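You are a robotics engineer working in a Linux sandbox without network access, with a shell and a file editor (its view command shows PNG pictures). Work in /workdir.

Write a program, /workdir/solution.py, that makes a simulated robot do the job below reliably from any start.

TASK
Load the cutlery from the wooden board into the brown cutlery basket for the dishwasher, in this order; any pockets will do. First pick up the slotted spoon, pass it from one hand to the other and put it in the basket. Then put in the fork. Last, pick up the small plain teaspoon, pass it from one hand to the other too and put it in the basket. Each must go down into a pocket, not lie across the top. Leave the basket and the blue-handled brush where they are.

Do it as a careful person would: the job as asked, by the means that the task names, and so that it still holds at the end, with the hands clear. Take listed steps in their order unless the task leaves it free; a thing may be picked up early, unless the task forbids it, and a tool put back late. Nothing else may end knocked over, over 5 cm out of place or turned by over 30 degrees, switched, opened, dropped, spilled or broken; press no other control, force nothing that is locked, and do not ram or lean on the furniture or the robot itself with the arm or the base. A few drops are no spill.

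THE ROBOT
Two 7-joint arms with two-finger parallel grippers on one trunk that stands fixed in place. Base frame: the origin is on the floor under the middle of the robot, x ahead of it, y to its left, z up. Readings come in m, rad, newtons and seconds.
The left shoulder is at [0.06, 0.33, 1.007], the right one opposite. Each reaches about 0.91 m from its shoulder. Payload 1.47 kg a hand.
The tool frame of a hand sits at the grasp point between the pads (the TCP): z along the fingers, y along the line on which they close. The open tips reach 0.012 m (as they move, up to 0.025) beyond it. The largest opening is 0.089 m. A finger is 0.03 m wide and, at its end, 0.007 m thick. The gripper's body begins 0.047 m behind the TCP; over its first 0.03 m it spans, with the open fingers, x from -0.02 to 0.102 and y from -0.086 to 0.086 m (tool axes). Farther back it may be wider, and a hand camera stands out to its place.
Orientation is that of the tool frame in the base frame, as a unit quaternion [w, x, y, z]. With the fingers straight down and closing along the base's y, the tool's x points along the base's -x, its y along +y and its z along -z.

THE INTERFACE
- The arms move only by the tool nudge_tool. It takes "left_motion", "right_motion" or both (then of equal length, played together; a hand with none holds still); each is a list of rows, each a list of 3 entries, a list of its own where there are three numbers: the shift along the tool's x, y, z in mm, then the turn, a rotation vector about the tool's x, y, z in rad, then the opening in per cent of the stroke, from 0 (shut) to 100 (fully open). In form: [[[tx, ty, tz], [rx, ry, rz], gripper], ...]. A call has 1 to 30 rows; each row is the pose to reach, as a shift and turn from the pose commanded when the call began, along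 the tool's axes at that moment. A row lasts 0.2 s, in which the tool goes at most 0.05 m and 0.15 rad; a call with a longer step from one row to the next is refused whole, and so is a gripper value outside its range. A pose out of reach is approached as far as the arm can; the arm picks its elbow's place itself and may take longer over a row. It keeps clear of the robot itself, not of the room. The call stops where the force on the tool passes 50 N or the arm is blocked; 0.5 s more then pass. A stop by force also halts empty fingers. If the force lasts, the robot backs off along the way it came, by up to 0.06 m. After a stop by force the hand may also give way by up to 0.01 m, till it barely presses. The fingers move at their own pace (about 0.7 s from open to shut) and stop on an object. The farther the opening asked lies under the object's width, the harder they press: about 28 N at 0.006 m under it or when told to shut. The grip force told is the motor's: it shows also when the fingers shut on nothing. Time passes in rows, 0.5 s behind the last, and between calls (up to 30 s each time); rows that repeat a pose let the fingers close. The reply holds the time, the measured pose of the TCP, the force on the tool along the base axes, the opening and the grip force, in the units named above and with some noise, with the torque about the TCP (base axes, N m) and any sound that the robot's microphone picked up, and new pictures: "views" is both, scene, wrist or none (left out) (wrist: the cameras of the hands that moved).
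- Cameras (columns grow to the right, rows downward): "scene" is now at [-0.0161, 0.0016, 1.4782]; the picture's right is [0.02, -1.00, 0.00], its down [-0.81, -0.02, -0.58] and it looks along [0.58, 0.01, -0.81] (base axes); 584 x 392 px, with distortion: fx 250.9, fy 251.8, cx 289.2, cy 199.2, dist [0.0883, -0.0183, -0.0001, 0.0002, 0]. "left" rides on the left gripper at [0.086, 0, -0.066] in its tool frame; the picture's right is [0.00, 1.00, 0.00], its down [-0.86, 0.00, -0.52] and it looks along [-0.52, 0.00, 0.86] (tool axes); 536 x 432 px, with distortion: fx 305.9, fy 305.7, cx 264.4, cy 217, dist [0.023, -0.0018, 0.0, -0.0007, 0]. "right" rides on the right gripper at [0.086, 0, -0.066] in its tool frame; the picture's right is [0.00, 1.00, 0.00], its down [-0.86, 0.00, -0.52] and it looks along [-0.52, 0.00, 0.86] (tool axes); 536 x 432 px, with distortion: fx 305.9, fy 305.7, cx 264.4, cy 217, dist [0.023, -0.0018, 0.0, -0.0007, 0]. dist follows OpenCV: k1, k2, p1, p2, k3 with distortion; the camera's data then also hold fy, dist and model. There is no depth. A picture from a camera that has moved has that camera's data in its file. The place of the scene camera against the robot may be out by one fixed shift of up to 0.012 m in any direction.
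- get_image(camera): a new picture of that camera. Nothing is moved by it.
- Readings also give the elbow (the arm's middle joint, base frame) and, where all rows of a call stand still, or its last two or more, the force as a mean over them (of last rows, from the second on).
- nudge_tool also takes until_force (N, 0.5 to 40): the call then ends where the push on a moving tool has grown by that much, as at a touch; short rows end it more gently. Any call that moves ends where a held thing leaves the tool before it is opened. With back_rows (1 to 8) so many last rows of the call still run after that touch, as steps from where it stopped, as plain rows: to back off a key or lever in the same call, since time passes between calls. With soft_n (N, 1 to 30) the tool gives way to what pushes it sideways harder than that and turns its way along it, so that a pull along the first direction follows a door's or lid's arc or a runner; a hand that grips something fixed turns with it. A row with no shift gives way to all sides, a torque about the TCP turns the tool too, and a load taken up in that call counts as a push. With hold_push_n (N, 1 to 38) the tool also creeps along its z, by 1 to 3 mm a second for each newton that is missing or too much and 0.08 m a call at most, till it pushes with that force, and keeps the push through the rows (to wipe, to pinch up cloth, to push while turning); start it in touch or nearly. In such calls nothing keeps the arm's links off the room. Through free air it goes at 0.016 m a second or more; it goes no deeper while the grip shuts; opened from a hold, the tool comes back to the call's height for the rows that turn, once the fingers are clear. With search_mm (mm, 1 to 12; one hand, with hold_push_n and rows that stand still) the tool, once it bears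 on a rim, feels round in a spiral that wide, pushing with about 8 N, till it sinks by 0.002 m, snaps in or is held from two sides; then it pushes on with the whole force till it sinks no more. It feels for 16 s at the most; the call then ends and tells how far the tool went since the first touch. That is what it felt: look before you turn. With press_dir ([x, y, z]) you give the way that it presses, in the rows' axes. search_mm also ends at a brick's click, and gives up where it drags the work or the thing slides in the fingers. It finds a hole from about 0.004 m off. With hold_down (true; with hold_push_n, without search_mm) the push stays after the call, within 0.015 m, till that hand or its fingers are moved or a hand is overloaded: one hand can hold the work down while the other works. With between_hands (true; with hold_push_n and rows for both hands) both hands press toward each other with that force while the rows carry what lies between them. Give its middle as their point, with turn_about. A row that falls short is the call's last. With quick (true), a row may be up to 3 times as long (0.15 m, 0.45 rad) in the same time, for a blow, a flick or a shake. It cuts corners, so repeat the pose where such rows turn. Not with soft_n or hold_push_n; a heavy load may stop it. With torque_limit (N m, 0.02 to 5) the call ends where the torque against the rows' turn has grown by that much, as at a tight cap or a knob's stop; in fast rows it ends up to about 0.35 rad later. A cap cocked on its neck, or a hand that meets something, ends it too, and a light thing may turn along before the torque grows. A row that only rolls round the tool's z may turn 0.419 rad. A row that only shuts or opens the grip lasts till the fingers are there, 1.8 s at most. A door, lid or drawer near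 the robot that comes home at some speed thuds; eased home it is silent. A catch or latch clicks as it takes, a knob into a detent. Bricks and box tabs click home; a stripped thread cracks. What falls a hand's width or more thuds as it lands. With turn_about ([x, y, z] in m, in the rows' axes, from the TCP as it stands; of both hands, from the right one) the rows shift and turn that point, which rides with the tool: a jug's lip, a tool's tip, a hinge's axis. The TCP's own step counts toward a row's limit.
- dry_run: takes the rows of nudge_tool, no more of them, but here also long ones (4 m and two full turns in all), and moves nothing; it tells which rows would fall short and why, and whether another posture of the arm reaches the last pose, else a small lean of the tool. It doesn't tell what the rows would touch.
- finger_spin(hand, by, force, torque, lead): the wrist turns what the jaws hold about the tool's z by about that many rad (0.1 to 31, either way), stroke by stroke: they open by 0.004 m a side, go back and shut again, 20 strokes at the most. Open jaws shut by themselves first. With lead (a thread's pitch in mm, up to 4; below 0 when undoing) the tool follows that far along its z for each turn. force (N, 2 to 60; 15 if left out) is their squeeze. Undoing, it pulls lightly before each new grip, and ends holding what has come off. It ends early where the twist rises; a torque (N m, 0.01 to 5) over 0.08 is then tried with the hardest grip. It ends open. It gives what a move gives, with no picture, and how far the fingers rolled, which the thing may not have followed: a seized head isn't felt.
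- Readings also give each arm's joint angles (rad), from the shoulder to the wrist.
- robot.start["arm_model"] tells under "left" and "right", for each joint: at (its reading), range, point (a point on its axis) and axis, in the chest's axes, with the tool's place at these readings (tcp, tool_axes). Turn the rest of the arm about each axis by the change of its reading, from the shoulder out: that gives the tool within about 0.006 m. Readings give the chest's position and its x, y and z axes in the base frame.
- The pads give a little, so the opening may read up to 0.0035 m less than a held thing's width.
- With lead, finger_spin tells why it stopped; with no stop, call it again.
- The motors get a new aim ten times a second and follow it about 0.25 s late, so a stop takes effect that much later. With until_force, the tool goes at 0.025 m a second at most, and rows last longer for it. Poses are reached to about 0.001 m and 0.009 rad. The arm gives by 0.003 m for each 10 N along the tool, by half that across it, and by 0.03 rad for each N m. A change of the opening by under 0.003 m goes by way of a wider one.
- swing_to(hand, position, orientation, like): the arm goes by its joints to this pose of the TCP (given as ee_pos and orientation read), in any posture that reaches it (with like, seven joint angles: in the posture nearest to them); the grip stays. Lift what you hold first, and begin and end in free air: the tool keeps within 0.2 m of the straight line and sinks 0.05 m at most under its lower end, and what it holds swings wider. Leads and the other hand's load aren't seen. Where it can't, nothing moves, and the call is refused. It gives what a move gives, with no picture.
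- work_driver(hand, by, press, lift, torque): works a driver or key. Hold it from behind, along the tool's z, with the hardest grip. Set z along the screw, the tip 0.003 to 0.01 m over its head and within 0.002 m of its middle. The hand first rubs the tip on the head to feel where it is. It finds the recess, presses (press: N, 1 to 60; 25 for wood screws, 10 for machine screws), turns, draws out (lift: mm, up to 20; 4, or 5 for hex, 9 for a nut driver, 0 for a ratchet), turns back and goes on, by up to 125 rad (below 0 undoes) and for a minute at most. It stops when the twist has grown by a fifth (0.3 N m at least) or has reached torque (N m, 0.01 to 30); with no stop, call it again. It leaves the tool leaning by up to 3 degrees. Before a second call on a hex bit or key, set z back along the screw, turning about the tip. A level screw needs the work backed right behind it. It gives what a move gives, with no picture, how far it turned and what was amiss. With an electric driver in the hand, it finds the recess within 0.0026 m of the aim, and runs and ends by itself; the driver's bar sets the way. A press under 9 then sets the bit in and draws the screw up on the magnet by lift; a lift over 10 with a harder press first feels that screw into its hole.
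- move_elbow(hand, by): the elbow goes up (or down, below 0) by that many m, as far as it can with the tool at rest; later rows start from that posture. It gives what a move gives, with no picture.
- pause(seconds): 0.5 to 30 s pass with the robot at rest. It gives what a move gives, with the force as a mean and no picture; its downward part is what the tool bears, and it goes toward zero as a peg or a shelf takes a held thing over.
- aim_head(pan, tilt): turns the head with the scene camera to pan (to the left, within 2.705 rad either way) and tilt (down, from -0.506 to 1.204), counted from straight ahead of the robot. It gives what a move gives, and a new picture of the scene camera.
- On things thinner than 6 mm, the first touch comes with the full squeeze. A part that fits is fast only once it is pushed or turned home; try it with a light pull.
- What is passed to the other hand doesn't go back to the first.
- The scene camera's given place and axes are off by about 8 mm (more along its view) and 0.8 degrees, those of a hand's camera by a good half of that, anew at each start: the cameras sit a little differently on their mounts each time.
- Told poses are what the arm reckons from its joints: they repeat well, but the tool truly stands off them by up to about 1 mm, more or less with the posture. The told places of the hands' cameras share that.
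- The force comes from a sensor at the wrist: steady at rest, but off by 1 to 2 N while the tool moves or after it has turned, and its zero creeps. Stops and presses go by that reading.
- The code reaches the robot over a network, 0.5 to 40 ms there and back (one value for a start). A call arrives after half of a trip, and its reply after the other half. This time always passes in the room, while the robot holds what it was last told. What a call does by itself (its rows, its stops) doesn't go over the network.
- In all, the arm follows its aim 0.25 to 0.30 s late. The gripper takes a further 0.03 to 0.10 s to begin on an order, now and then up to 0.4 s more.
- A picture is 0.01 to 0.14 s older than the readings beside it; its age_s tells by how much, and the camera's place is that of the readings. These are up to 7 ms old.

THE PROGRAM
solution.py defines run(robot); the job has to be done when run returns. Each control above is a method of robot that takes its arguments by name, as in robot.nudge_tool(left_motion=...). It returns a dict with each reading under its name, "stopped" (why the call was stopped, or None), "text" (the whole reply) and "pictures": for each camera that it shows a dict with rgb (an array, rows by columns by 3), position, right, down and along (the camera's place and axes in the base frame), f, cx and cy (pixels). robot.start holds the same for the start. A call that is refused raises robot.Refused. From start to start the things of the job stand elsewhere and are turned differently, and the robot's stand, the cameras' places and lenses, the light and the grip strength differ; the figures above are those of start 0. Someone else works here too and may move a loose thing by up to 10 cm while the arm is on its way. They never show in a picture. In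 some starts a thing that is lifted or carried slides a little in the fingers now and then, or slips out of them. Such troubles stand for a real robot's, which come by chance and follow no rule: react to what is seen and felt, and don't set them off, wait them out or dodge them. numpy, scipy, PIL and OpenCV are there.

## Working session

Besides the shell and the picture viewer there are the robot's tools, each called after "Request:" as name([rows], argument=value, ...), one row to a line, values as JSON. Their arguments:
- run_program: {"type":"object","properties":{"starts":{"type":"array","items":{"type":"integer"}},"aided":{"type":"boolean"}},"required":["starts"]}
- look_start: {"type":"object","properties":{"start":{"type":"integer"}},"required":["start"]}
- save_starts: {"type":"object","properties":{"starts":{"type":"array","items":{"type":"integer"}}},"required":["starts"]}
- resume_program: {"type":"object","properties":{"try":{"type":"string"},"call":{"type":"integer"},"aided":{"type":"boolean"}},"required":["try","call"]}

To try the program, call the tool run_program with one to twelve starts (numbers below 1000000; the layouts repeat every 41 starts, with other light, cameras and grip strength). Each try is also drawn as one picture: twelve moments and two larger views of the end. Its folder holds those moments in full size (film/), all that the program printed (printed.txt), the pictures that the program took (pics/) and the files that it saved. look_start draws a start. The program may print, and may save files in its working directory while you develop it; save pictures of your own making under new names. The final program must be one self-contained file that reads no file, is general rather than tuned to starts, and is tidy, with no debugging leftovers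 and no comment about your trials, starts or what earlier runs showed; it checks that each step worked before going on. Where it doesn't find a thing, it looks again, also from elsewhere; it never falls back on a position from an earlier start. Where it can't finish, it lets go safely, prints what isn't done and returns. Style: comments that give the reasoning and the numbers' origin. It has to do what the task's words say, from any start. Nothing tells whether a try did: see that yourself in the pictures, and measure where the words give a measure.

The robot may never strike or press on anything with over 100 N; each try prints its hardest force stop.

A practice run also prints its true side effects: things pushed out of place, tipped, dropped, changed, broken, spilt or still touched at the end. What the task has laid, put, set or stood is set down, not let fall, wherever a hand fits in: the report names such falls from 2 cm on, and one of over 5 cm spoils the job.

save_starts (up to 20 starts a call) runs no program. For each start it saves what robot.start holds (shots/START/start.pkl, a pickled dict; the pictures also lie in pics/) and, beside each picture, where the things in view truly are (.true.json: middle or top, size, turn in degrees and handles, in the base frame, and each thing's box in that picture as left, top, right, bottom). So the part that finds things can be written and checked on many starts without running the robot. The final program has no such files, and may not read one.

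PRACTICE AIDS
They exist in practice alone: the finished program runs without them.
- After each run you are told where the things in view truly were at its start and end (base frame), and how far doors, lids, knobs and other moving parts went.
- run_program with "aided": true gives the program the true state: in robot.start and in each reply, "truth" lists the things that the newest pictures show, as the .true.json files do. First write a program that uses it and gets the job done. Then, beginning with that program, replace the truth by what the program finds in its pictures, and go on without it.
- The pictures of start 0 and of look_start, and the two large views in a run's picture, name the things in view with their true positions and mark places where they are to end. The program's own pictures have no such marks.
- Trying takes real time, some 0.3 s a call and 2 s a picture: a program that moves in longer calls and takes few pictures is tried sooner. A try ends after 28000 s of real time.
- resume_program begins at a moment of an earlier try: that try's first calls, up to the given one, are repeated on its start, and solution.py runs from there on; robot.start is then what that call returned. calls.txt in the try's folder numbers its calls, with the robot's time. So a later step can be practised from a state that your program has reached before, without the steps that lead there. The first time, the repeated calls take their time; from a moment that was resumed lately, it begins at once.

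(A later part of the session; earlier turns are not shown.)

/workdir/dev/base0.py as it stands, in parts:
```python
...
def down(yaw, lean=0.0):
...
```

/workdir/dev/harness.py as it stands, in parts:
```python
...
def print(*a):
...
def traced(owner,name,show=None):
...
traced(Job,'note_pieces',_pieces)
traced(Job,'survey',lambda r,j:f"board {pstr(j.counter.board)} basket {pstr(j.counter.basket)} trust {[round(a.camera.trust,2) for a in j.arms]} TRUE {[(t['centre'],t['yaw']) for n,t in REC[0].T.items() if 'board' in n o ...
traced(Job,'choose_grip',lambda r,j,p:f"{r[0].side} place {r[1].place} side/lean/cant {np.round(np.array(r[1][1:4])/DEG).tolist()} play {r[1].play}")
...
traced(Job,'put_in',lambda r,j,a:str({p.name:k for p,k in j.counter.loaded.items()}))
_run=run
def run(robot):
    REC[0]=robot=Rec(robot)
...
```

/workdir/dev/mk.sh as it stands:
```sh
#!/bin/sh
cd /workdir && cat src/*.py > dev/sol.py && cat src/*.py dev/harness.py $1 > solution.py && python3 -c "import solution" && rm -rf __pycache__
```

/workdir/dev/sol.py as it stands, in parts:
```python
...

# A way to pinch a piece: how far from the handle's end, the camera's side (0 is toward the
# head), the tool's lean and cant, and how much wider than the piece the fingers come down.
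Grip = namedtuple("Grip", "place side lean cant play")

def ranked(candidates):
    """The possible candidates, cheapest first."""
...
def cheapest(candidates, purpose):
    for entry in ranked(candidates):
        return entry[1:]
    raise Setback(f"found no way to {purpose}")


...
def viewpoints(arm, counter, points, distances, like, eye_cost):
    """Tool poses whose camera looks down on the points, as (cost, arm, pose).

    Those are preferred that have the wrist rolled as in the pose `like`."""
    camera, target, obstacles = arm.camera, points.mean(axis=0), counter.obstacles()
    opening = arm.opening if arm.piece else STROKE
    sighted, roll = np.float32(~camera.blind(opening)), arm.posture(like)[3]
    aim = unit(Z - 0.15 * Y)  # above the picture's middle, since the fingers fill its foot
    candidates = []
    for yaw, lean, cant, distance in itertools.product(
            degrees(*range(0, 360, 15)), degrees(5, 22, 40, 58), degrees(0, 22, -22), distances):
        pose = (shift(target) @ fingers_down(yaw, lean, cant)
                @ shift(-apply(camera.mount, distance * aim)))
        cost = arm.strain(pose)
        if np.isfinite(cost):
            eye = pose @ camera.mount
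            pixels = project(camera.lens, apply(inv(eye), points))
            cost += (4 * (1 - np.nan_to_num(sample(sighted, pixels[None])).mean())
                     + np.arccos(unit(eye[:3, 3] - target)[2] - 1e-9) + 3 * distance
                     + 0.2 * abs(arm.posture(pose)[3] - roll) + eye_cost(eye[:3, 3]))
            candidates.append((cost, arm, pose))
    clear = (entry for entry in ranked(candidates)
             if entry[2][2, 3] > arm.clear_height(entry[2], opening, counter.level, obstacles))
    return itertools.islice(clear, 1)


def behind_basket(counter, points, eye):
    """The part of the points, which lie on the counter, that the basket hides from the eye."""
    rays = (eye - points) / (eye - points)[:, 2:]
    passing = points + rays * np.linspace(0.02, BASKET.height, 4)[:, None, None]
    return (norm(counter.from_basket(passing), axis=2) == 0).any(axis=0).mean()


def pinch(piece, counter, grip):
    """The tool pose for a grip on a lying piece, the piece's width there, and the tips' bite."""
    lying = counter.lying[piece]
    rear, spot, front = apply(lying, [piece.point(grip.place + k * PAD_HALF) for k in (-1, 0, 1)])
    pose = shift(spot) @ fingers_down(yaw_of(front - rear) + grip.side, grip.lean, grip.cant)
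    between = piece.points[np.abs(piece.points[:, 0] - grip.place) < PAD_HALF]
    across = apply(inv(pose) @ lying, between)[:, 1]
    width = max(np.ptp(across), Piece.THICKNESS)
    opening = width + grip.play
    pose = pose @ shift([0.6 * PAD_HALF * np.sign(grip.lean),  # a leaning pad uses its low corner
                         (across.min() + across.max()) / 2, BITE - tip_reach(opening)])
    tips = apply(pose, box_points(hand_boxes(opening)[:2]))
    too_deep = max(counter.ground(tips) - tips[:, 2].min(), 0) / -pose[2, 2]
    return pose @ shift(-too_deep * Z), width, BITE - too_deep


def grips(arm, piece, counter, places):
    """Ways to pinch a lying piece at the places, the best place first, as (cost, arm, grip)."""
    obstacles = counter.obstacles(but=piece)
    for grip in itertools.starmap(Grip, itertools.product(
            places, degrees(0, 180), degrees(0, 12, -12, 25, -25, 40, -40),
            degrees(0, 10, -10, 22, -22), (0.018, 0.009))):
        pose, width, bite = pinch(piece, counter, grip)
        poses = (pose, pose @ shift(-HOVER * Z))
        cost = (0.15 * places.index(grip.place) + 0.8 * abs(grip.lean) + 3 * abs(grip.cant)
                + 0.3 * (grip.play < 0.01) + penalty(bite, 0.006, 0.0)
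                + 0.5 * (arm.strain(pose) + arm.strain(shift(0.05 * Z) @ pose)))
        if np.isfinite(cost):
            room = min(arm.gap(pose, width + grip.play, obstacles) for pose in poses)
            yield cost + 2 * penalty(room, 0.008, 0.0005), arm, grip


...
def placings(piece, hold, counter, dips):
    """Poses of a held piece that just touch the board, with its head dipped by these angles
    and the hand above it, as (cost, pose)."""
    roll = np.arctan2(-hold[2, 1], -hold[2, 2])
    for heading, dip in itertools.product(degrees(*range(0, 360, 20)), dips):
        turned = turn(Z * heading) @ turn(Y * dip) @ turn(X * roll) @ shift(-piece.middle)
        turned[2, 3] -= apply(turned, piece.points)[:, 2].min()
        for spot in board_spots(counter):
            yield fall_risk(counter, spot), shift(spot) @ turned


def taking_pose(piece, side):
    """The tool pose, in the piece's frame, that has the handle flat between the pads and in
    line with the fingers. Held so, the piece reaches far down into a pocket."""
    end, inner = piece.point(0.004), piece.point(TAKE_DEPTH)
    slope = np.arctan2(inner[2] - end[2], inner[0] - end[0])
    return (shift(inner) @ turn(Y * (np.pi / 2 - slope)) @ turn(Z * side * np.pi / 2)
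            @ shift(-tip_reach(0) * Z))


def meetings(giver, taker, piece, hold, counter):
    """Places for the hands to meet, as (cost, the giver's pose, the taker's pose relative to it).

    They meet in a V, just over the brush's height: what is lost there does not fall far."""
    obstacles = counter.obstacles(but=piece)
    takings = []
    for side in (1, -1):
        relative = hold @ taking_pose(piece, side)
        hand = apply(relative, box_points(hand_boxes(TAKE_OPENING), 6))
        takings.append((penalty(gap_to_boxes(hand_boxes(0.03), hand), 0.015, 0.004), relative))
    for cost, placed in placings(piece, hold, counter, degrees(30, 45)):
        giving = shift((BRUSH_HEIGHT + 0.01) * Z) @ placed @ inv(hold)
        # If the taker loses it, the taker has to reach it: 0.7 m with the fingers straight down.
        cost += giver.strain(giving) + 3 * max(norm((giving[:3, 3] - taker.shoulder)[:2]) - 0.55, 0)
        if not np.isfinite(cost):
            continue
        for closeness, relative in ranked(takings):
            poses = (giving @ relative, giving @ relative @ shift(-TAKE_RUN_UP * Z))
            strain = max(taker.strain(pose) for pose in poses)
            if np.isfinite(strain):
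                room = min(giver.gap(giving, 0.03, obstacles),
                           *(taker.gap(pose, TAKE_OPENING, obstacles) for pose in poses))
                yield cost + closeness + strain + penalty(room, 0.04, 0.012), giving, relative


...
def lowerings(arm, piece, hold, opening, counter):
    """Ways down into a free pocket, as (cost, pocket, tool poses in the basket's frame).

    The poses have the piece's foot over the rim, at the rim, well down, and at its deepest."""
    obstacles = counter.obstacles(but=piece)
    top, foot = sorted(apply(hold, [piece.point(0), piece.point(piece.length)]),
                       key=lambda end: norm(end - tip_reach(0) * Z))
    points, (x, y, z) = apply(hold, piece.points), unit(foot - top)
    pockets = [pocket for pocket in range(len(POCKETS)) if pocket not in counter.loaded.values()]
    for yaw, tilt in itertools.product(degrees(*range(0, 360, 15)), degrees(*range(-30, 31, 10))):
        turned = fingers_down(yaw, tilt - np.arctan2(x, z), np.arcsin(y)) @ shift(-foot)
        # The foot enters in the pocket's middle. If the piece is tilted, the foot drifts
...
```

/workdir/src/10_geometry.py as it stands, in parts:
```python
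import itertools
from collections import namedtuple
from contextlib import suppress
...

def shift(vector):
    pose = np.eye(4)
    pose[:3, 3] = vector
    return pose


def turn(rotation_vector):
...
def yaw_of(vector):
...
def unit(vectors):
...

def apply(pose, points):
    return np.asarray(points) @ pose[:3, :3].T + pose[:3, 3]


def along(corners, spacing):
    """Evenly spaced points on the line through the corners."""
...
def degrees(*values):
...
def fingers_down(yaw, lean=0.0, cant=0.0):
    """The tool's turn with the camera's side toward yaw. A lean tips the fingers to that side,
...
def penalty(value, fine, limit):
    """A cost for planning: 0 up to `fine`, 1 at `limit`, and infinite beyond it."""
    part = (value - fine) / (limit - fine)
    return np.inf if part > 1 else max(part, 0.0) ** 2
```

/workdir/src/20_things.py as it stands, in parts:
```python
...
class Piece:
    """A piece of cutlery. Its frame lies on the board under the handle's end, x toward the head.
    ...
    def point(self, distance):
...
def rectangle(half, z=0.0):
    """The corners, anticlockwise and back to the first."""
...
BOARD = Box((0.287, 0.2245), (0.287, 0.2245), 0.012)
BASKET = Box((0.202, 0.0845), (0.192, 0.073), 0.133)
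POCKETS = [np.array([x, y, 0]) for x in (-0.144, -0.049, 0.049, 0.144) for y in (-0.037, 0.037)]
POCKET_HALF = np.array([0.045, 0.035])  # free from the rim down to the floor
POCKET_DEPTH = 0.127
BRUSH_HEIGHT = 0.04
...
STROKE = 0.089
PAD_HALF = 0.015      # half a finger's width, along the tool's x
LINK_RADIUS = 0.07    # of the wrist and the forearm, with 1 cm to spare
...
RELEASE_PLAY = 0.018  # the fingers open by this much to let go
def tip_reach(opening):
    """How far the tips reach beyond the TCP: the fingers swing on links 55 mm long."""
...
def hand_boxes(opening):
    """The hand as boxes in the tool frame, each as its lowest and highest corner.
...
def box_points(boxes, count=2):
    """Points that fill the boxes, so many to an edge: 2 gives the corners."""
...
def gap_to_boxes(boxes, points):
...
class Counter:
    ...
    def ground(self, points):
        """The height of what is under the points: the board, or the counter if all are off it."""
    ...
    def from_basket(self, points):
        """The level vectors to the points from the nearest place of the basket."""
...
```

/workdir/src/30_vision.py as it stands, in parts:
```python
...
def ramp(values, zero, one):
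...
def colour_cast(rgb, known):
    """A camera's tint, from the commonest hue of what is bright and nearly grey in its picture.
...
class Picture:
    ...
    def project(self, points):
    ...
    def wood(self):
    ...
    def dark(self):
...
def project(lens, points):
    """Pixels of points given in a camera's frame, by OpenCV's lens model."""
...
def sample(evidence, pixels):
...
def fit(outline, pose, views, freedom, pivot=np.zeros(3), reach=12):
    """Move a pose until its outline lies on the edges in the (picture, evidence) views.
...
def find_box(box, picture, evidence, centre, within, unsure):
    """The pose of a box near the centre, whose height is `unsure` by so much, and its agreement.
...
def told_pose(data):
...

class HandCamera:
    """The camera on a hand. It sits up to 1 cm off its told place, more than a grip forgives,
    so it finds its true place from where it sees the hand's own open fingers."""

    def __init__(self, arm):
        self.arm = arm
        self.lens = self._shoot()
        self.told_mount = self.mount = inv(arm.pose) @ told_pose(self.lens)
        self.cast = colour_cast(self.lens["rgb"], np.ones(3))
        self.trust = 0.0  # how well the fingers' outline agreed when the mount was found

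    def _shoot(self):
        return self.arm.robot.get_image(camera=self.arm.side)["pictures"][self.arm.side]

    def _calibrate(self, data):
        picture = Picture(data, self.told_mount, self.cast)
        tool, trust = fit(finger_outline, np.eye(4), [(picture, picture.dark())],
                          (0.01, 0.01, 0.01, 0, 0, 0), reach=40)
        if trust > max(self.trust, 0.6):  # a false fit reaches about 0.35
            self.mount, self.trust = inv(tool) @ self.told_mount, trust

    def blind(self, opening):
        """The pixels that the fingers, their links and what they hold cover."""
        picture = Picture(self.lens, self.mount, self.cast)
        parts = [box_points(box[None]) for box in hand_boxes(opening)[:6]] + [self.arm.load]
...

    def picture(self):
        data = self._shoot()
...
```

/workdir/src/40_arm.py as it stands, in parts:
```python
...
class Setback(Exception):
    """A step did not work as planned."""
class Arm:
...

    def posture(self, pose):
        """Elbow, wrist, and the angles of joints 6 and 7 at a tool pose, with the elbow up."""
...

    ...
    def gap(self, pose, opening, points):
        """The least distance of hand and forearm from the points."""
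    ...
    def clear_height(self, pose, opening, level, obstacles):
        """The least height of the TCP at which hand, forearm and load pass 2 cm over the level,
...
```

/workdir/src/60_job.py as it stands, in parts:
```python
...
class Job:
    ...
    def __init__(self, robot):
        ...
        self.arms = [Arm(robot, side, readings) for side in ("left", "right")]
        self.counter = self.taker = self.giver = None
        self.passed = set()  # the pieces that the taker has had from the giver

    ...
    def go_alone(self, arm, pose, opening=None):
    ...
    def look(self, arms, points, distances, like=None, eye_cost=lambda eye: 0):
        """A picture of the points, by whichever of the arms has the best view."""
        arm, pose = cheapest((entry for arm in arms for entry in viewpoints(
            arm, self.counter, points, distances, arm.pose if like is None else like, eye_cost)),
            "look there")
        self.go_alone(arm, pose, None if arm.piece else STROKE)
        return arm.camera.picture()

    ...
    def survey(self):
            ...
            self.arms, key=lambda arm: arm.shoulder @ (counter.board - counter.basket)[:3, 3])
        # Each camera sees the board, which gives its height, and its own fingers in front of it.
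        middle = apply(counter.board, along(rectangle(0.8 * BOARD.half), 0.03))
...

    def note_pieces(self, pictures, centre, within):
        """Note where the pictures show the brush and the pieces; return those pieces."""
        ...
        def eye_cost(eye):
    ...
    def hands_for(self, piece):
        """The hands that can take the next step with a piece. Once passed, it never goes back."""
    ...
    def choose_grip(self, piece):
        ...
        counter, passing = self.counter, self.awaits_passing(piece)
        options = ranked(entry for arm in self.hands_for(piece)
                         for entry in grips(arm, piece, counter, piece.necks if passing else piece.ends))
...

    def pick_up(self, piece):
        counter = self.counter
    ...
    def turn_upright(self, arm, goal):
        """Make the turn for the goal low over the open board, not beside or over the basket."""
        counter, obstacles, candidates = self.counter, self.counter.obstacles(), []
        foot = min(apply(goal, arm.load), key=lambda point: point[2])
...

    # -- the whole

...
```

View /workdir/tmp/m.png

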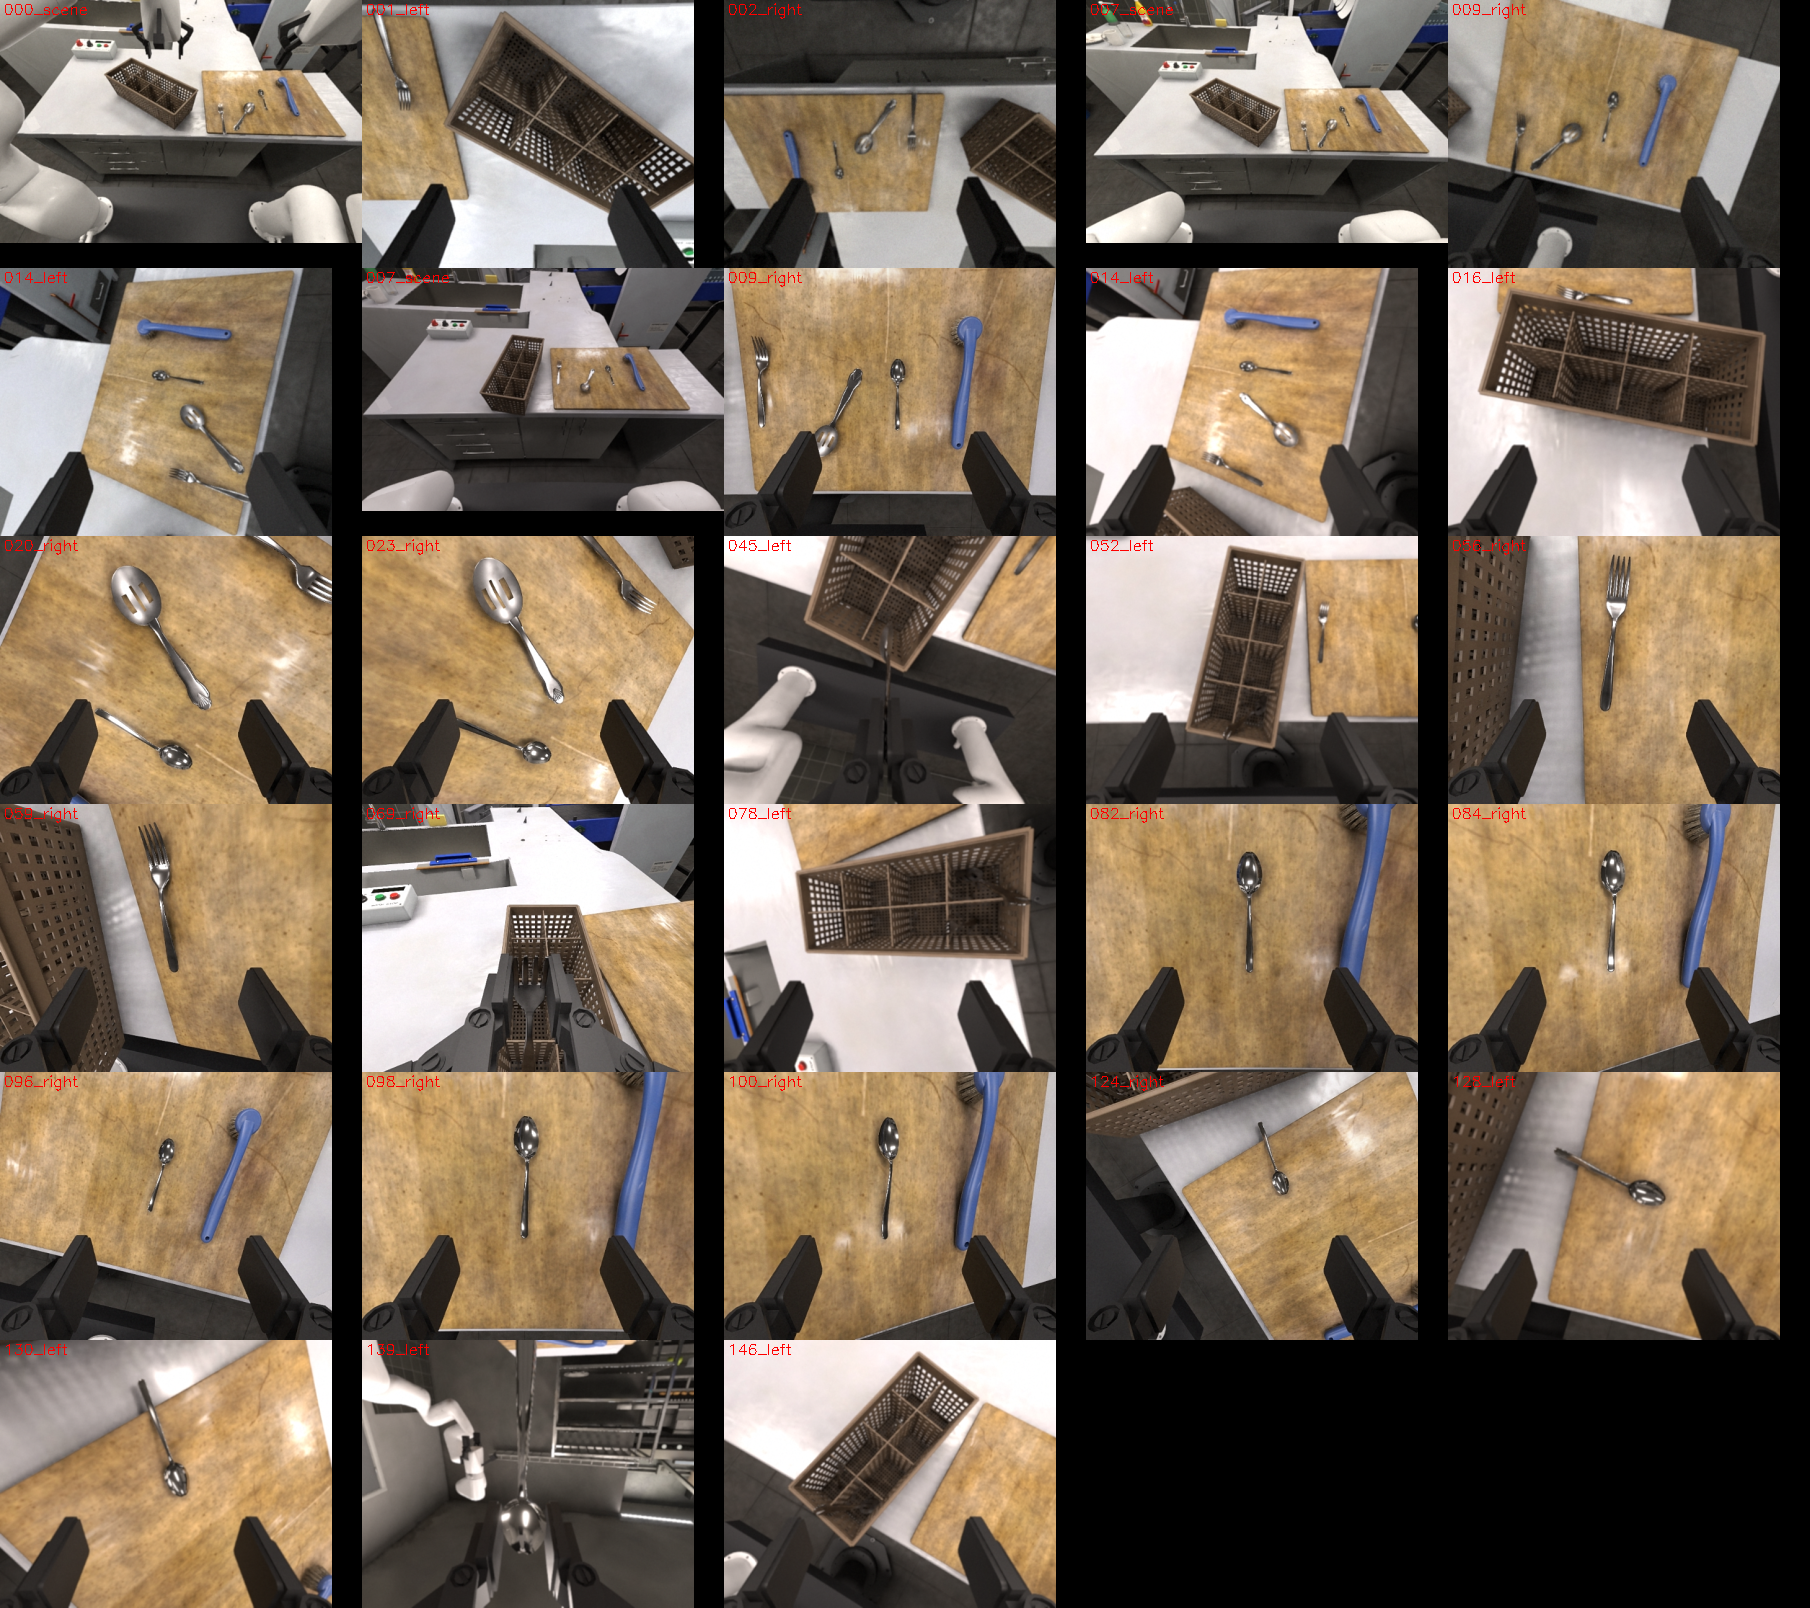

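```bash
cd /workdir && python3 - <<'E'
p='src/10_geometry.py'; s=open(p).read()
s=s.replace("import itertools\n","import heapq\nimport itertools\n")
s=s.replace('''def shift(vector):
    pose = np.eye(4)
    pose[:3, 3] = vector
    return pose
''','''def shift(vector):
    """The pose that shifts by a vector; an array of vectors gives an array of poses."""
    pose = np.zeros(np.shape(vector)[:-1] + (4, 4)) + np.eye(4)
    pose[..., :3, 3] = vector
    return pose
''')
s=s.replace('''def apply(pose''','''def dot(these, those):
    return np.sum(these * those, axis=-1)


def apply(pose''')
s=s.replace("    return np.inf if part > 1 else max(part, 0.0) ** 2\n","    return np.where(part > 1, np.inf, np.maximum(part, 0) ** 2)\n")
open(p,'w').write(s)

p='src/40_arm.py'; s=open(p).read()
a=s.index('    def posture'); b=s.index('    def gap')
s=s[:a]+'''    def posture(self, poses):
        """Elbow, wrist, and the angles of joints 6 and 7 at tool poses, with the elbow up."""
        tool_x, tool_y, tool_z, tcp = np.moveaxis(poses[..., :3, :], -1, 0)
        wrist = top = tcp - self.hand_length * tool_z
        for _ in range(3):  # the wrist's offset depends on the forearm's direction, and back
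            span = norm(wrist - self.shoulder, axis=-1, keepdims=True)
            out = (wrist - self.shoulder) / span
            up = unit(Z - out[..., 2:] * out)
            cosine = (span**2 + self.forearm**2 - self.upper_arm**2) / (2 * span * self.forearm)
            dip = np.arccos(np.clip(cosine, -1, 1))
            elbow = wrist - self.forearm * (np.cos(dip) * out - np.sin(dip) * up)
            axis = np.cos(dip + self.crank) * out - np.sin(dip + self.crank) * up
            wrist = top - self.wrist_offset * unit(axis - dot(axis, tool_z)[..., None] * tool_z)
        bend = np.arccos(np.clip(dot(axis, tool_z), -1, 1))
        return elbow, wrist, bend, np.arctan2(-dot(axis, tool_y), dot(axis, tool_x))

    def strain(self, poses):
        """How near tool poses are to the arm's limits; infinite for those beyond them."""
        _, wrist, bend, roll = self.posture(poses)
        span = wrist - self.shoulder
        return (penalty(norm(span, axis=-1) / (self.upper_arm + self.forearm), 0.92, 0.985)
                + penalty(norm(span[..., :2], axis=-1), 0.27, 0.17)  # cramped over its shoulder
                + penalty(bend, 0.8, 0.4)                            # the wrist is singular at 0
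                + penalty(bend, 2.3, 2.7)                            # and folded up at pi
                + penalty(abs(roll), 2.7, 3.1))                      # joint 7 ends at 3.05

'''+s[b:]
open(p,'w').write(s)

p='src/30_vision.py'; s=open(p).read()
a=s.index('class HandCamera'); b=s.index('    def blind')
s=s[:a]+'''class HandCamera:
    """The camera on a hand. It sits up to 1 cm off its told place, more than a grip forgives,
    so it finds its true place from where it sees the hand's own open fingers."""

    def __init__(self, arm):
        self.arm = arm
        self.lens = self._shoot()
        self.told_mount = self.mount = inv(arm.pose) @ told_pose(self.lens)
        self.cast = colour_cast(self.lens["rgb"], np.ones(3))
        self.fingers = 1.0  # what was dark in all pictures so far, whatever the background
        self.calibrated = False

    def _shoot(self):
        return self.arm.robot.get_image(camera=self.arm.side)["pictures"][self.arm.side]

    def _calibrate(self, data):
        picture = Picture(data, self.told_mount, self.cast)
        self.fingers = np.minimum(self.fingers, picture.dark())
        tool, seen = fit(finger_outline, np.eye(4), [(picture, self.fingers)],
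                         (0.01, 0.01, 0.01, 0, 0, 0), reach=40)
        if seen > 0.8:  # one finger alone gives 0.5
            self.mount, self.calibrated = inv(tool) @ self.told_mount, True

'''+s[b:]
open(p,'w').write(s)
E
cat > src/50_plan.py <<'E'
# ------------------------------------------------------------------------------------------
# Planning. Each step weighs a grid of candidate poses and yields the possible ones as tuples
# that begin with their cost, cheapest first. A cost of 1 is about the edge of what is wanted.
# ------------------------------------------------------------------------------------------

BITE = 0.014          # how far the tips pass a piece where the ground leaves them room
HOVER = 0.035         # the last stretch to a grip runs along the fingers
TAKE_OPENING = 0.044  # the taking hand leaves 2 cm of play on either face of the handle
TAKE_DEPTH = 0.036    # of the handle between its pads, which are 0.04 m long
TAKE_RUN_UP = 0.06    # it lines up with its tips 2.4 cm short of the handle's end

# A way to pinch a piece: how far from the handle's end, the camera's side (0 is toward the
# head), the tool's lean and cant, and how much wider than the piece the fingers come down.
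Grip = namedtuple("Grip", "place side lean cant play")


def in_order(costs, more):
    """Yield (cost, index) from an array of costs; `more(*index)` is the slow part of a cost."""
    waiting = []
    for index in zip(*np.unravel_index(np.argsort(costs, axis=None), np.shape(costs))):
        while waiting and waiting[0][0] <= costs[index]:
            yield heapq.heappop(waiting)
        if np.isinf(costs[index]):
            break
        cost = float(costs[index] + more(*index))
        if np.isfinite(cost):
            heapq.heappush(waiting, (cost, index))
    yield from sorted(waiting)


def merged(plans):
    return heapq.merge(*plans, key=lambda entry: entry[0])


def cheapest(plan, purpose):
    for entry in plan:
        return entry[1:]
    raise Setback(f"found no way to {purpose}")


def viewpoints(arm, counter, points, distances, like, eye_cost):
    """Tool poses whose camera looks down on the points, as (cost, arm, pose).

    Those are preferred that have the wrist rolled as in the pose `like`."""
    camera, target, obstacles = arm.camera, points.mean(axis=0), counter.obstacles()
    opening = arm.opening if arm.piece else STROKE
    sighted = np.float32(~camera.blind(opening))
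    aim = unit(Z - 0.15 * Y)  # above the picture's middle, since the fingers fill its foot
    turns = np.array([fingers_down(*angles) for angles in itertools.product(
        degrees(*range(0, 360, 15)), degrees(5, 22, 40, 58), degrees(0, 22, -22))])
    poses = shift(target) @ turns[:, None] @ shift(-apply(camera.mount, np.outer(distances, aim)))
    sights = (poses @ camera.mount)[..., :3, 3] - target
    costs = (arm.strain(poses) + np.arccos(unit(sights)[..., 2] - 1e-9) + 3 * np.array(distances)
             + 0.2 * abs(arm.posture(poses)[3] - arm.posture(like)[3]))

    def unseen(*index):
        eye = poses[index] @ camera.mount
        pixels = project(camera.lens, apply(inv(eye), points))
        return 4 * (1 - np.nan_to_num(sample(sighted, pixels[None])).mean()) + eye_cost(eye[:3, 3])

    for cost, index in in_order(costs, unseen):
        if poses[index][2, 3] > arm.clear_height(poses[index], opening, counter.level, obstacles):
            yield cost, arm, poses[index]


def behind_basket(counter, points, eye):
    """The part of the points, which lie on the counter, that the basket hides from the eye."""
    rays = (eye - points) / (eye - points)[:, 2:]
    passing = points + rays * np.linspace(0.02, BASKET.height, 4)[:, None, None]
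    return (norm(counter.from_basket(passing), axis=2) == 0).any(axis=0).mean()


def pinch(piece, counter, grip):
    """The tool pose for a grip on a lying piece, the piece's width there, and the tips' bite."""
    lying = counter.lying[piece]
    rear, spot, front = apply(lying, [piece.point(grip.place + k * PAD_HALF) for k in (-1, 0, 1)])
    pose = shift(spot) @ fingers_down(yaw_of(front - rear) + grip.side, grip.lean, grip.cant)
    between = piece.points[np.abs(piece.points[:, 0] - grip.place) < PAD_HALF]
    across = apply(inv(pose) @ lying, between)[:, 1]
    width = max(np.ptp(across), Piece.THICKNESS)
    opening = width + grip.play
    pose = pose @ shift([0.6 * PAD_HALF * np.sign(grip.lean),  # a leaning pad uses its low corner
                         (across.min() + across.max()) / 2, BITE - tip_reach(opening)])
    tips = apply(pose, box_points(hand_boxes(opening)[:2]))
    too_deep = max(counter.ground(tips) - tips[:, 2].min(), 0) / -pose[2, 2]
    return pose @ shift(-too_deep * Z), width, BITE - too_deep


def grips(arm, piece, counter, places):
    """Ways to pinch a lying piece at the places, the best place first, as (cost, arm, grip)."""
    obstacles = counter.obstacles(but=piece)
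    ways = list(itertools.starmap(Grip, itertools.product(
        places, degrees(0, 180), degrees(0, 12, -12, 25, -25, 40, -40),
        degrees(0, 10, -10, 22, -22), (0.018, 0.009))))
    costs = np.array([0.15 * places.index(grip.place) + 0.8 * abs(grip.lean) + 3 * abs(grip.cant)
                      + 0.3 * (grip.play < 0.01) for grip in ways])

    def awkwardness(index):
        pose, width, bite = pinch(piece, counter, ways[index])
        poses = pose @ shift([0 * Z, -HOVER * Z])
        cost = penalty(bite, 0.006, 0.0) + arm.strain(shift([0 * Z, 0.05 * Z]) @ pose).mean()
        if np.isinf(cost):
            return cost
        room = min(arm.gap(pose, width + ways[index].play, obstacles) for pose in poses)
        return cost + 2 * penalty(room, 0.008, 0.0005)

    return ((cost, arm, ways[index]) for cost, (index,) in in_order(costs, awkwardness))


def edge_risk(counter, spots):
    """The cost of holding a piece over these spots. One that is lost skids by up to 0.2 m, and
    the counter is little deeper than the board."""
    return 2 * ramp(BOARD.half[1] - abs(apply(inv(counter.board), spots)[..., 1]), 0.2, 0.05) ** 2


def board_spots(counter):
    """Spots on the board to handle a piece over, and their cost: a lost piece should neither
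    leave the counter nor lodge against the basket."""
    spots = apply(counter.board, list(itertools.product(
        np.linspace(-0.24, 0.24, 9), np.linspace(-0.1, 0.1, 5), [0])))
    apart = norm(counter.from_basket(spots), axis=1)
    return spots, edge_risk(counter, spots) + 2 * penalty(apart, 0.25, 0.03)


def placings(piece, hold, counter, dips):
    """Poses of a held piece that just touch the board, with its head dipped by these angles
    and the hand above it, and their costs."""
    rolled = turn(X * np.arctan2(-hold[2, 1], -hold[2, 2])) @ shift(-piece.middle)
    turns = np.array([turn(Z * heading) @ turn(Y * dip) @ rolled
                      for heading in degrees(*range(0, 360, 20)) for dip in dips])
    turns[:, 2, 3] -= [apply(turned, piece.points)[:, 2].min() for turned in turns]
    spots, costs = board_spots(counter)
    return (shift(spots)[:, None] @ turns).reshape(-1, 4, 4), np.repeat(costs, len(turns))


def taking_pose(piece, side):
    """The tool pose, in the piece's frame, that has the handle flat between the pads and in
    line with the fingers. Held so, the piece reaches far down into a pocket."""
    end, inner = piece.point(0.004), piece.point(TAKE_DEPTH)
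    slope = np.arctan2(inner[2] - end[2], inner[0] - end[0])
    return (shift(inner) @ turn(Y * (np.pi / 2 - slope)) @ turn(Z * side * np.pi / 2)
            @ shift(-tip_reach(0) * Z))


def meetings(giver, taker, piece, hold, counter):
    """Places for the hands to meet, as (cost, the giver's pose, the taker's pose relative to it).

    They meet in a V, just over the brush's height: what is lost there does not fall far."""
    obstacles = counter.obstacles(but=piece)
    relatives = np.array([hold @ taking_pose(piece, side) for side in (1, -1)])
    hand = box_points(hand_boxes(TAKE_OPENING), 6)
    apart = np.array([gap_to_boxes(hand_boxes(0.03), apply(pose, hand)) for pose in relatives])
    placed, costs = placings(piece, hold, counter, degrees(30, 45))
    givings = shift((BRUSH_HEIGHT + 0.01) * Z) @ placed @ inv(hold)
    takings = givings[:, None, None] @ relatives[:, None] @ shift([0 * Z, -TAKE_RUN_UP * Z])
    # What the taker loses, the taker has to reach: 0.7 m with the fingers straight down.
    far = np.maximum(norm(givings[:, :2, 3] - taker.shoulder[:2], axis=1) - 0.55, 0)
    costs = ((costs + giver.strain(givings) + 3 * far)[:, None] + penalty(apart, 0.015, 0.004)
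             + taker.strain(takings).max(axis=2))

    def tightness(place, side):
        room = min(giver.gap(givings[place], 0.03, obstacles),
                   *(taker.gap(pose, TAKE_OPENING, obstacles) for pose in takings[place, side]))
        return penalty(room, 0.04, 0.012)

    return ((cost, givings[place], relatives[side])
            for cost, (place, side) in in_order(costs, tightness))


def rests(arm, arms, counter):
    """Tool poses that lay the held piece on the board where the arms reach it, as (cost, pose)."""
    obstacles, opening = counter.obstacles(), arm.opening + RELEASE_PLAY
    placed, costs = placings(arm.piece, arm.hold, counter, degrees(0, 15, -15, 30))
    poses = placed @ inv(arm.hold)
    lowest = np.minimum((poses[:, 2, :3] @ box_points(hand_boxes(opening)).T).min(axis=1)
                        + poses[:, 2, 3], arm.posture(poses)[1][:, 2] - LINK_RADIUS)
    poses[:, 2, 3] += np.maximum(counter.level - lowest, 0)
    middles = (poses @ arm.hold @ shift(arm.piece.middle))[:, :3, 3]
    far = cdist(middles[:, :2], [other.shoulder[:2] for other in arms]).max(axis=1)
    costs = costs + arm.strain(poses) + 60 * (middles[:, 2] - counter.level) + 6 * far

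    def tightness(index):
        beside = cdist(apply(poses[index], arm.load)[:, :2], obstacles[:, :2]).min()
        return 2 * penalty(min(beside, arm.gap(poses[index], opening, obstacles)), 0.05, 0.01)

    return ((cost, poses[index]) for cost, index in in_order(costs, tightness))


def lowerings(arm, piece, hold, opening, counter):
    """Ways down into a free pocket, as (cost, pocket, tool poses in the basket's frame).

    The poses have the piece's foot over the rim, just over it, well down, and at its deepest."""
    obstacles = counter.obstacles(but=piece)
    top, foot = sorted(apply(hold, [piece.point(0), piece.point(piece.length)]),
                       key=lambda end: norm(end - tip_reach(0) * Z))
    points, (x, y, z) = apply(hold, piece.points), unit(foot - top)
    paths, costs = [], []
    for yaw, tilt in itertools.product(degrees(*range(0, 360, 15)), degrees(*range(-30, 31, 10))):
        turned = fingers_down(yaw, tilt - np.arctan2(x, z), np.arcsin(y)) @ shift(-foot)
        # The foot enters in the pocket's middle. If the piece is tilted, the foot drifts
        # to one side on its way down by as much as the part at the rim does to the other.
        sink = 0.5 * np.tan(tilt) * turn(Z * yaw)[:3, 0] - Z
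        for short in (0.0, 0.015, 0.03):  # of the floor, where the rim is in the hand's way
            depth = POCKET_DEPTH - short
            paths.append(shift([0.03 * Z, 0.01 * Z, 0.7 * depth * sink, depth * sink]) @ turned)
            inside = np.vstack([apply(pose, points) for pose in paths[-1][2:]])
            play = (POCKET_HALF - np.abs(inside[inside[:, 2] < 0, :2])).min()
            costs.append(0.3 * abs(tilt) + 70 * short + penalty(play, 0.022, 0.002))
    paths = shift(POCKETS)[:, None, None] @ np.array(paths)
    taken = np.isin(np.arange(len(POCKETS)), list(counter.loaded.values()))
    risks = np.where(taken, np.inf, 0.3 * edge_risk(counter, apply(counter.basket, POCKETS)))
    costs = risks[:, None] + costs + arm.strain(counter.basket @ paths).max(axis=2)

    def tightness(pocket, way):
        room = min(arm.gap(counter.basket @ pose, opening + RELEASE_PLAY, obstacles)
                   for pose in paths[pocket, way, 2:])
        return 2 * penalty(room, 0.018, 0.003)

    return ((cost, int(index[0]), paths[index]) for cost, index in in_order(costs, tightness))


def stagings(arm, goal, counter):
    """Tool poses low over the board that are already turned like the goal, as (cost, pose)."""
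    obstacles = counter.obstacles()
    spots, costs = board_spots(counter)
    poses = shift(spots - min(apply(goal, arm.load), key=lambda point: point[2])) @ goal
    way = sum(norm(poses[:, :3, 3] - end[:3, 3], axis=1) for end in (arm.pose, goal))

    def strain_when_clear(index):
        poses[index, 2, 3] = arm.clear_height(poses[index], arm.opening, counter.level, obstacles)
        return arm.strain(poses[index])

    return ((cost, poses[index]) for cost, index in in_order(costs + 2 * way, strain_when_clear))


E
python3 - <<'E'
p='/workdir/src/60_job.py'; s=open(p).read()
s=s.replace('''        arm, pose = cheapest((entry for arm in arms for entry in viewpoints(
            arm, self.counter, points, distances, arm.pose if like is None else like, eye_cost)),
            "look there")
''','''        arm, pose = cheapest(merged(
            viewpoints(arm, self.counter, points, distances, arm.pose if like is None else like,
                       eye_cost) for arm in arms), "look there")
''')
a=s.index("        # Each camera sees the board"); b=s.index("    def note_pieces")
s=s[:a]+'''        pictures = [self.view_board(arm) for arm in (self.giver, self.taker)]
        counter.board, seen = fit(BOARD.outline, counter.board, [(p, p.wood()) for p in pictures],
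                                  (0.03, 0.03, 0.03, 0, 0, 0.1), reach=30)
        if seen < 0.25:
            raise Setback("the hands' cameras did not make out the board's edges")
        self.measure_basket()
        self.note_pieces(pictures[:1], counter.board[:3, 3], 0.35)

    def view_board(self, arm):
        """A picture of the whole board, with the hand's camera calibrated."""
        board = self.counter.board
        picture = self.look([arm], apply(board, along(rectangle(BOARD.half), 0.04)), (0.43, 0.5))
        tool = arm.pose
        # A finger that stood against the dark floor shows in a closer look at the board.
        for part in (0.5, 0.25, 0.7):
            if not arm.camera.calibrated:
                ends = apply(board, np.outer([part, -part], BOARD.half[0] * X))
                self.look([arm], min(ends, key=lambda end: norm(end - arm.shoulder))[None], (0.2, 0.26))
        if not arm.camera.calibrated:
            raise Setback(f"the {arm.side} hand's camera did not make out the fingers")
        picture.pose = tool @ arm.camera.mount
        return picture

    def measure_basket(self):
        counter = self.counter
        counter.basket[2, 3] = counter.level - BOARD.height + BASKET.height
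        if self.basket_view is None:
            rim = apply(counter.basket, along(rectangle(BASKET.half + 0.02), 0.03))
            picture = self.look([self.taker], rim, (0.29, 0.34, 0.4))
            self.basket_view = self.taker.pose
        else:
            self.go_alone(self.taker, self.basket_view, STROKE)
            picture = self.taker.camera.picture()
        basket, seen = find_box(BASKET, picture, picture.basket(), counter.basket[:3, 3], 0.4, 0)
        if seen < 0.6:
            raise Setback("the basket is not where it was")
        # It looks the same turned end for end; its pockets keep their numbers.
        counter.basket = basket @ turn(Z * np.pi * (basket[:3, 0] @ counter.basket[:3, 0] < 0))
        return picture

'''+s[b:]
s=s.replace("        self.counter = self.taker = self.giver = None\n","        self.counter = self.taker = self.giver = self.basket_view = None\n")
a=s.index("        options = ranked("); b=s.index("    def pick_up")
s=s[:a]+'''        places = piece.necks if passing else piece.ends
        weighed, kinds = [], set()
        for cost, arm, grip in merged(grips(a, piece, counter, places) for a in self.hands_for(piece)):
            kind = (arm, grip.place, grip.side, grip.lean)  # the rest matters little afterward
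            if kind not in kinds and len(kinds) < 30:
                kinds.add(kind)
                pose, width, _ = pinch(piece, counter, grip)
                hold = inv(pose) @ counter.lying[piece]
                onward = (meetings(arm, self.taker, piece, hold, counter) if passing
                          else lowerings(arm, piece, hold, width, counter))
                weighed += [(cost + entry[0], arm, grip) for entry in itertools.islice(onward, 1)]
            if len(weighed) == 8:
                break
        if weighed:
            return min(weighed, key=lambda entry: entry[0])[1:]
        arms = [self.taker] if piece in self.passed else self.arms
        return cheapest(merged(grips(arm, piece, counter, piece.necks + piece.ends) for arm in arms),
                        "grip it")

'''+s[b:]
a=s.index("        counter, obstacles, candidates = self.counter"); b=s.index("    # -- the whole")
s=s[:a]+'''        for _, pose in itertools.islice(stagings(arm, goal, self.counter), 1):
            self.go_alone(arm, pose)

'''+s[b:]
open(p,'w').write(s)
p='/workdir/dev/harness.py'; s=open(p).read()
s=s.replace("trust {[round(a.camera.trust,2) for a in j.arms]} ","")
s=s.replace("_run=run\n","""def _mb(r,j):
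    REC[0].notes.append(('basket',len(REC[0].log)-1,(r.data,r.pose,r.hidden,r._cast),j.counter.basket.copy(),{p.name:k for p,k in j.counter.loaded.items()})); return ''
traced(Job,'measure_basket',_mb)
_run=run
""")
open(p,'w').write(s)
E
cat > dev/sum.py <<'E'
import sys,glob,re
# compact view of runs: setbacks and key numbers
for pat in sys.argv[1:]:
  for d in sorted(glob.glob(f'/workdir/runs/{pat}_start*'),key=lambda s:int(s.split('start')[-1])):
    try: L=open(d+'/out.txt').read().splitlines()
    except FileNotFoundError: L=open(d+'/printed.txt').read().splitlines()
    errs=[max(map(abs,eval(e)[:2])) for l in L if 'views 2' in l for e in re.findall(r'err (\[[^\]]*\])',l)]
    g=[re.sub(r'\.0|side/lean/cant |place |play 0.018| cpu.*','',l.split('choose_grip ')[1]).replace('right','R').replace('left','L').replace(' ','') for l in L if 'choose_grip' in l]
    print(d.split('/')[-1],L[-1] if L else '','maxerr',max(errs,default=None),' '.join(g))
    for l in L[:-1]:
        if '  . ' not in l: print('      ',l[:200])
E
dev/mk.sh
```

```text
(no output)
```

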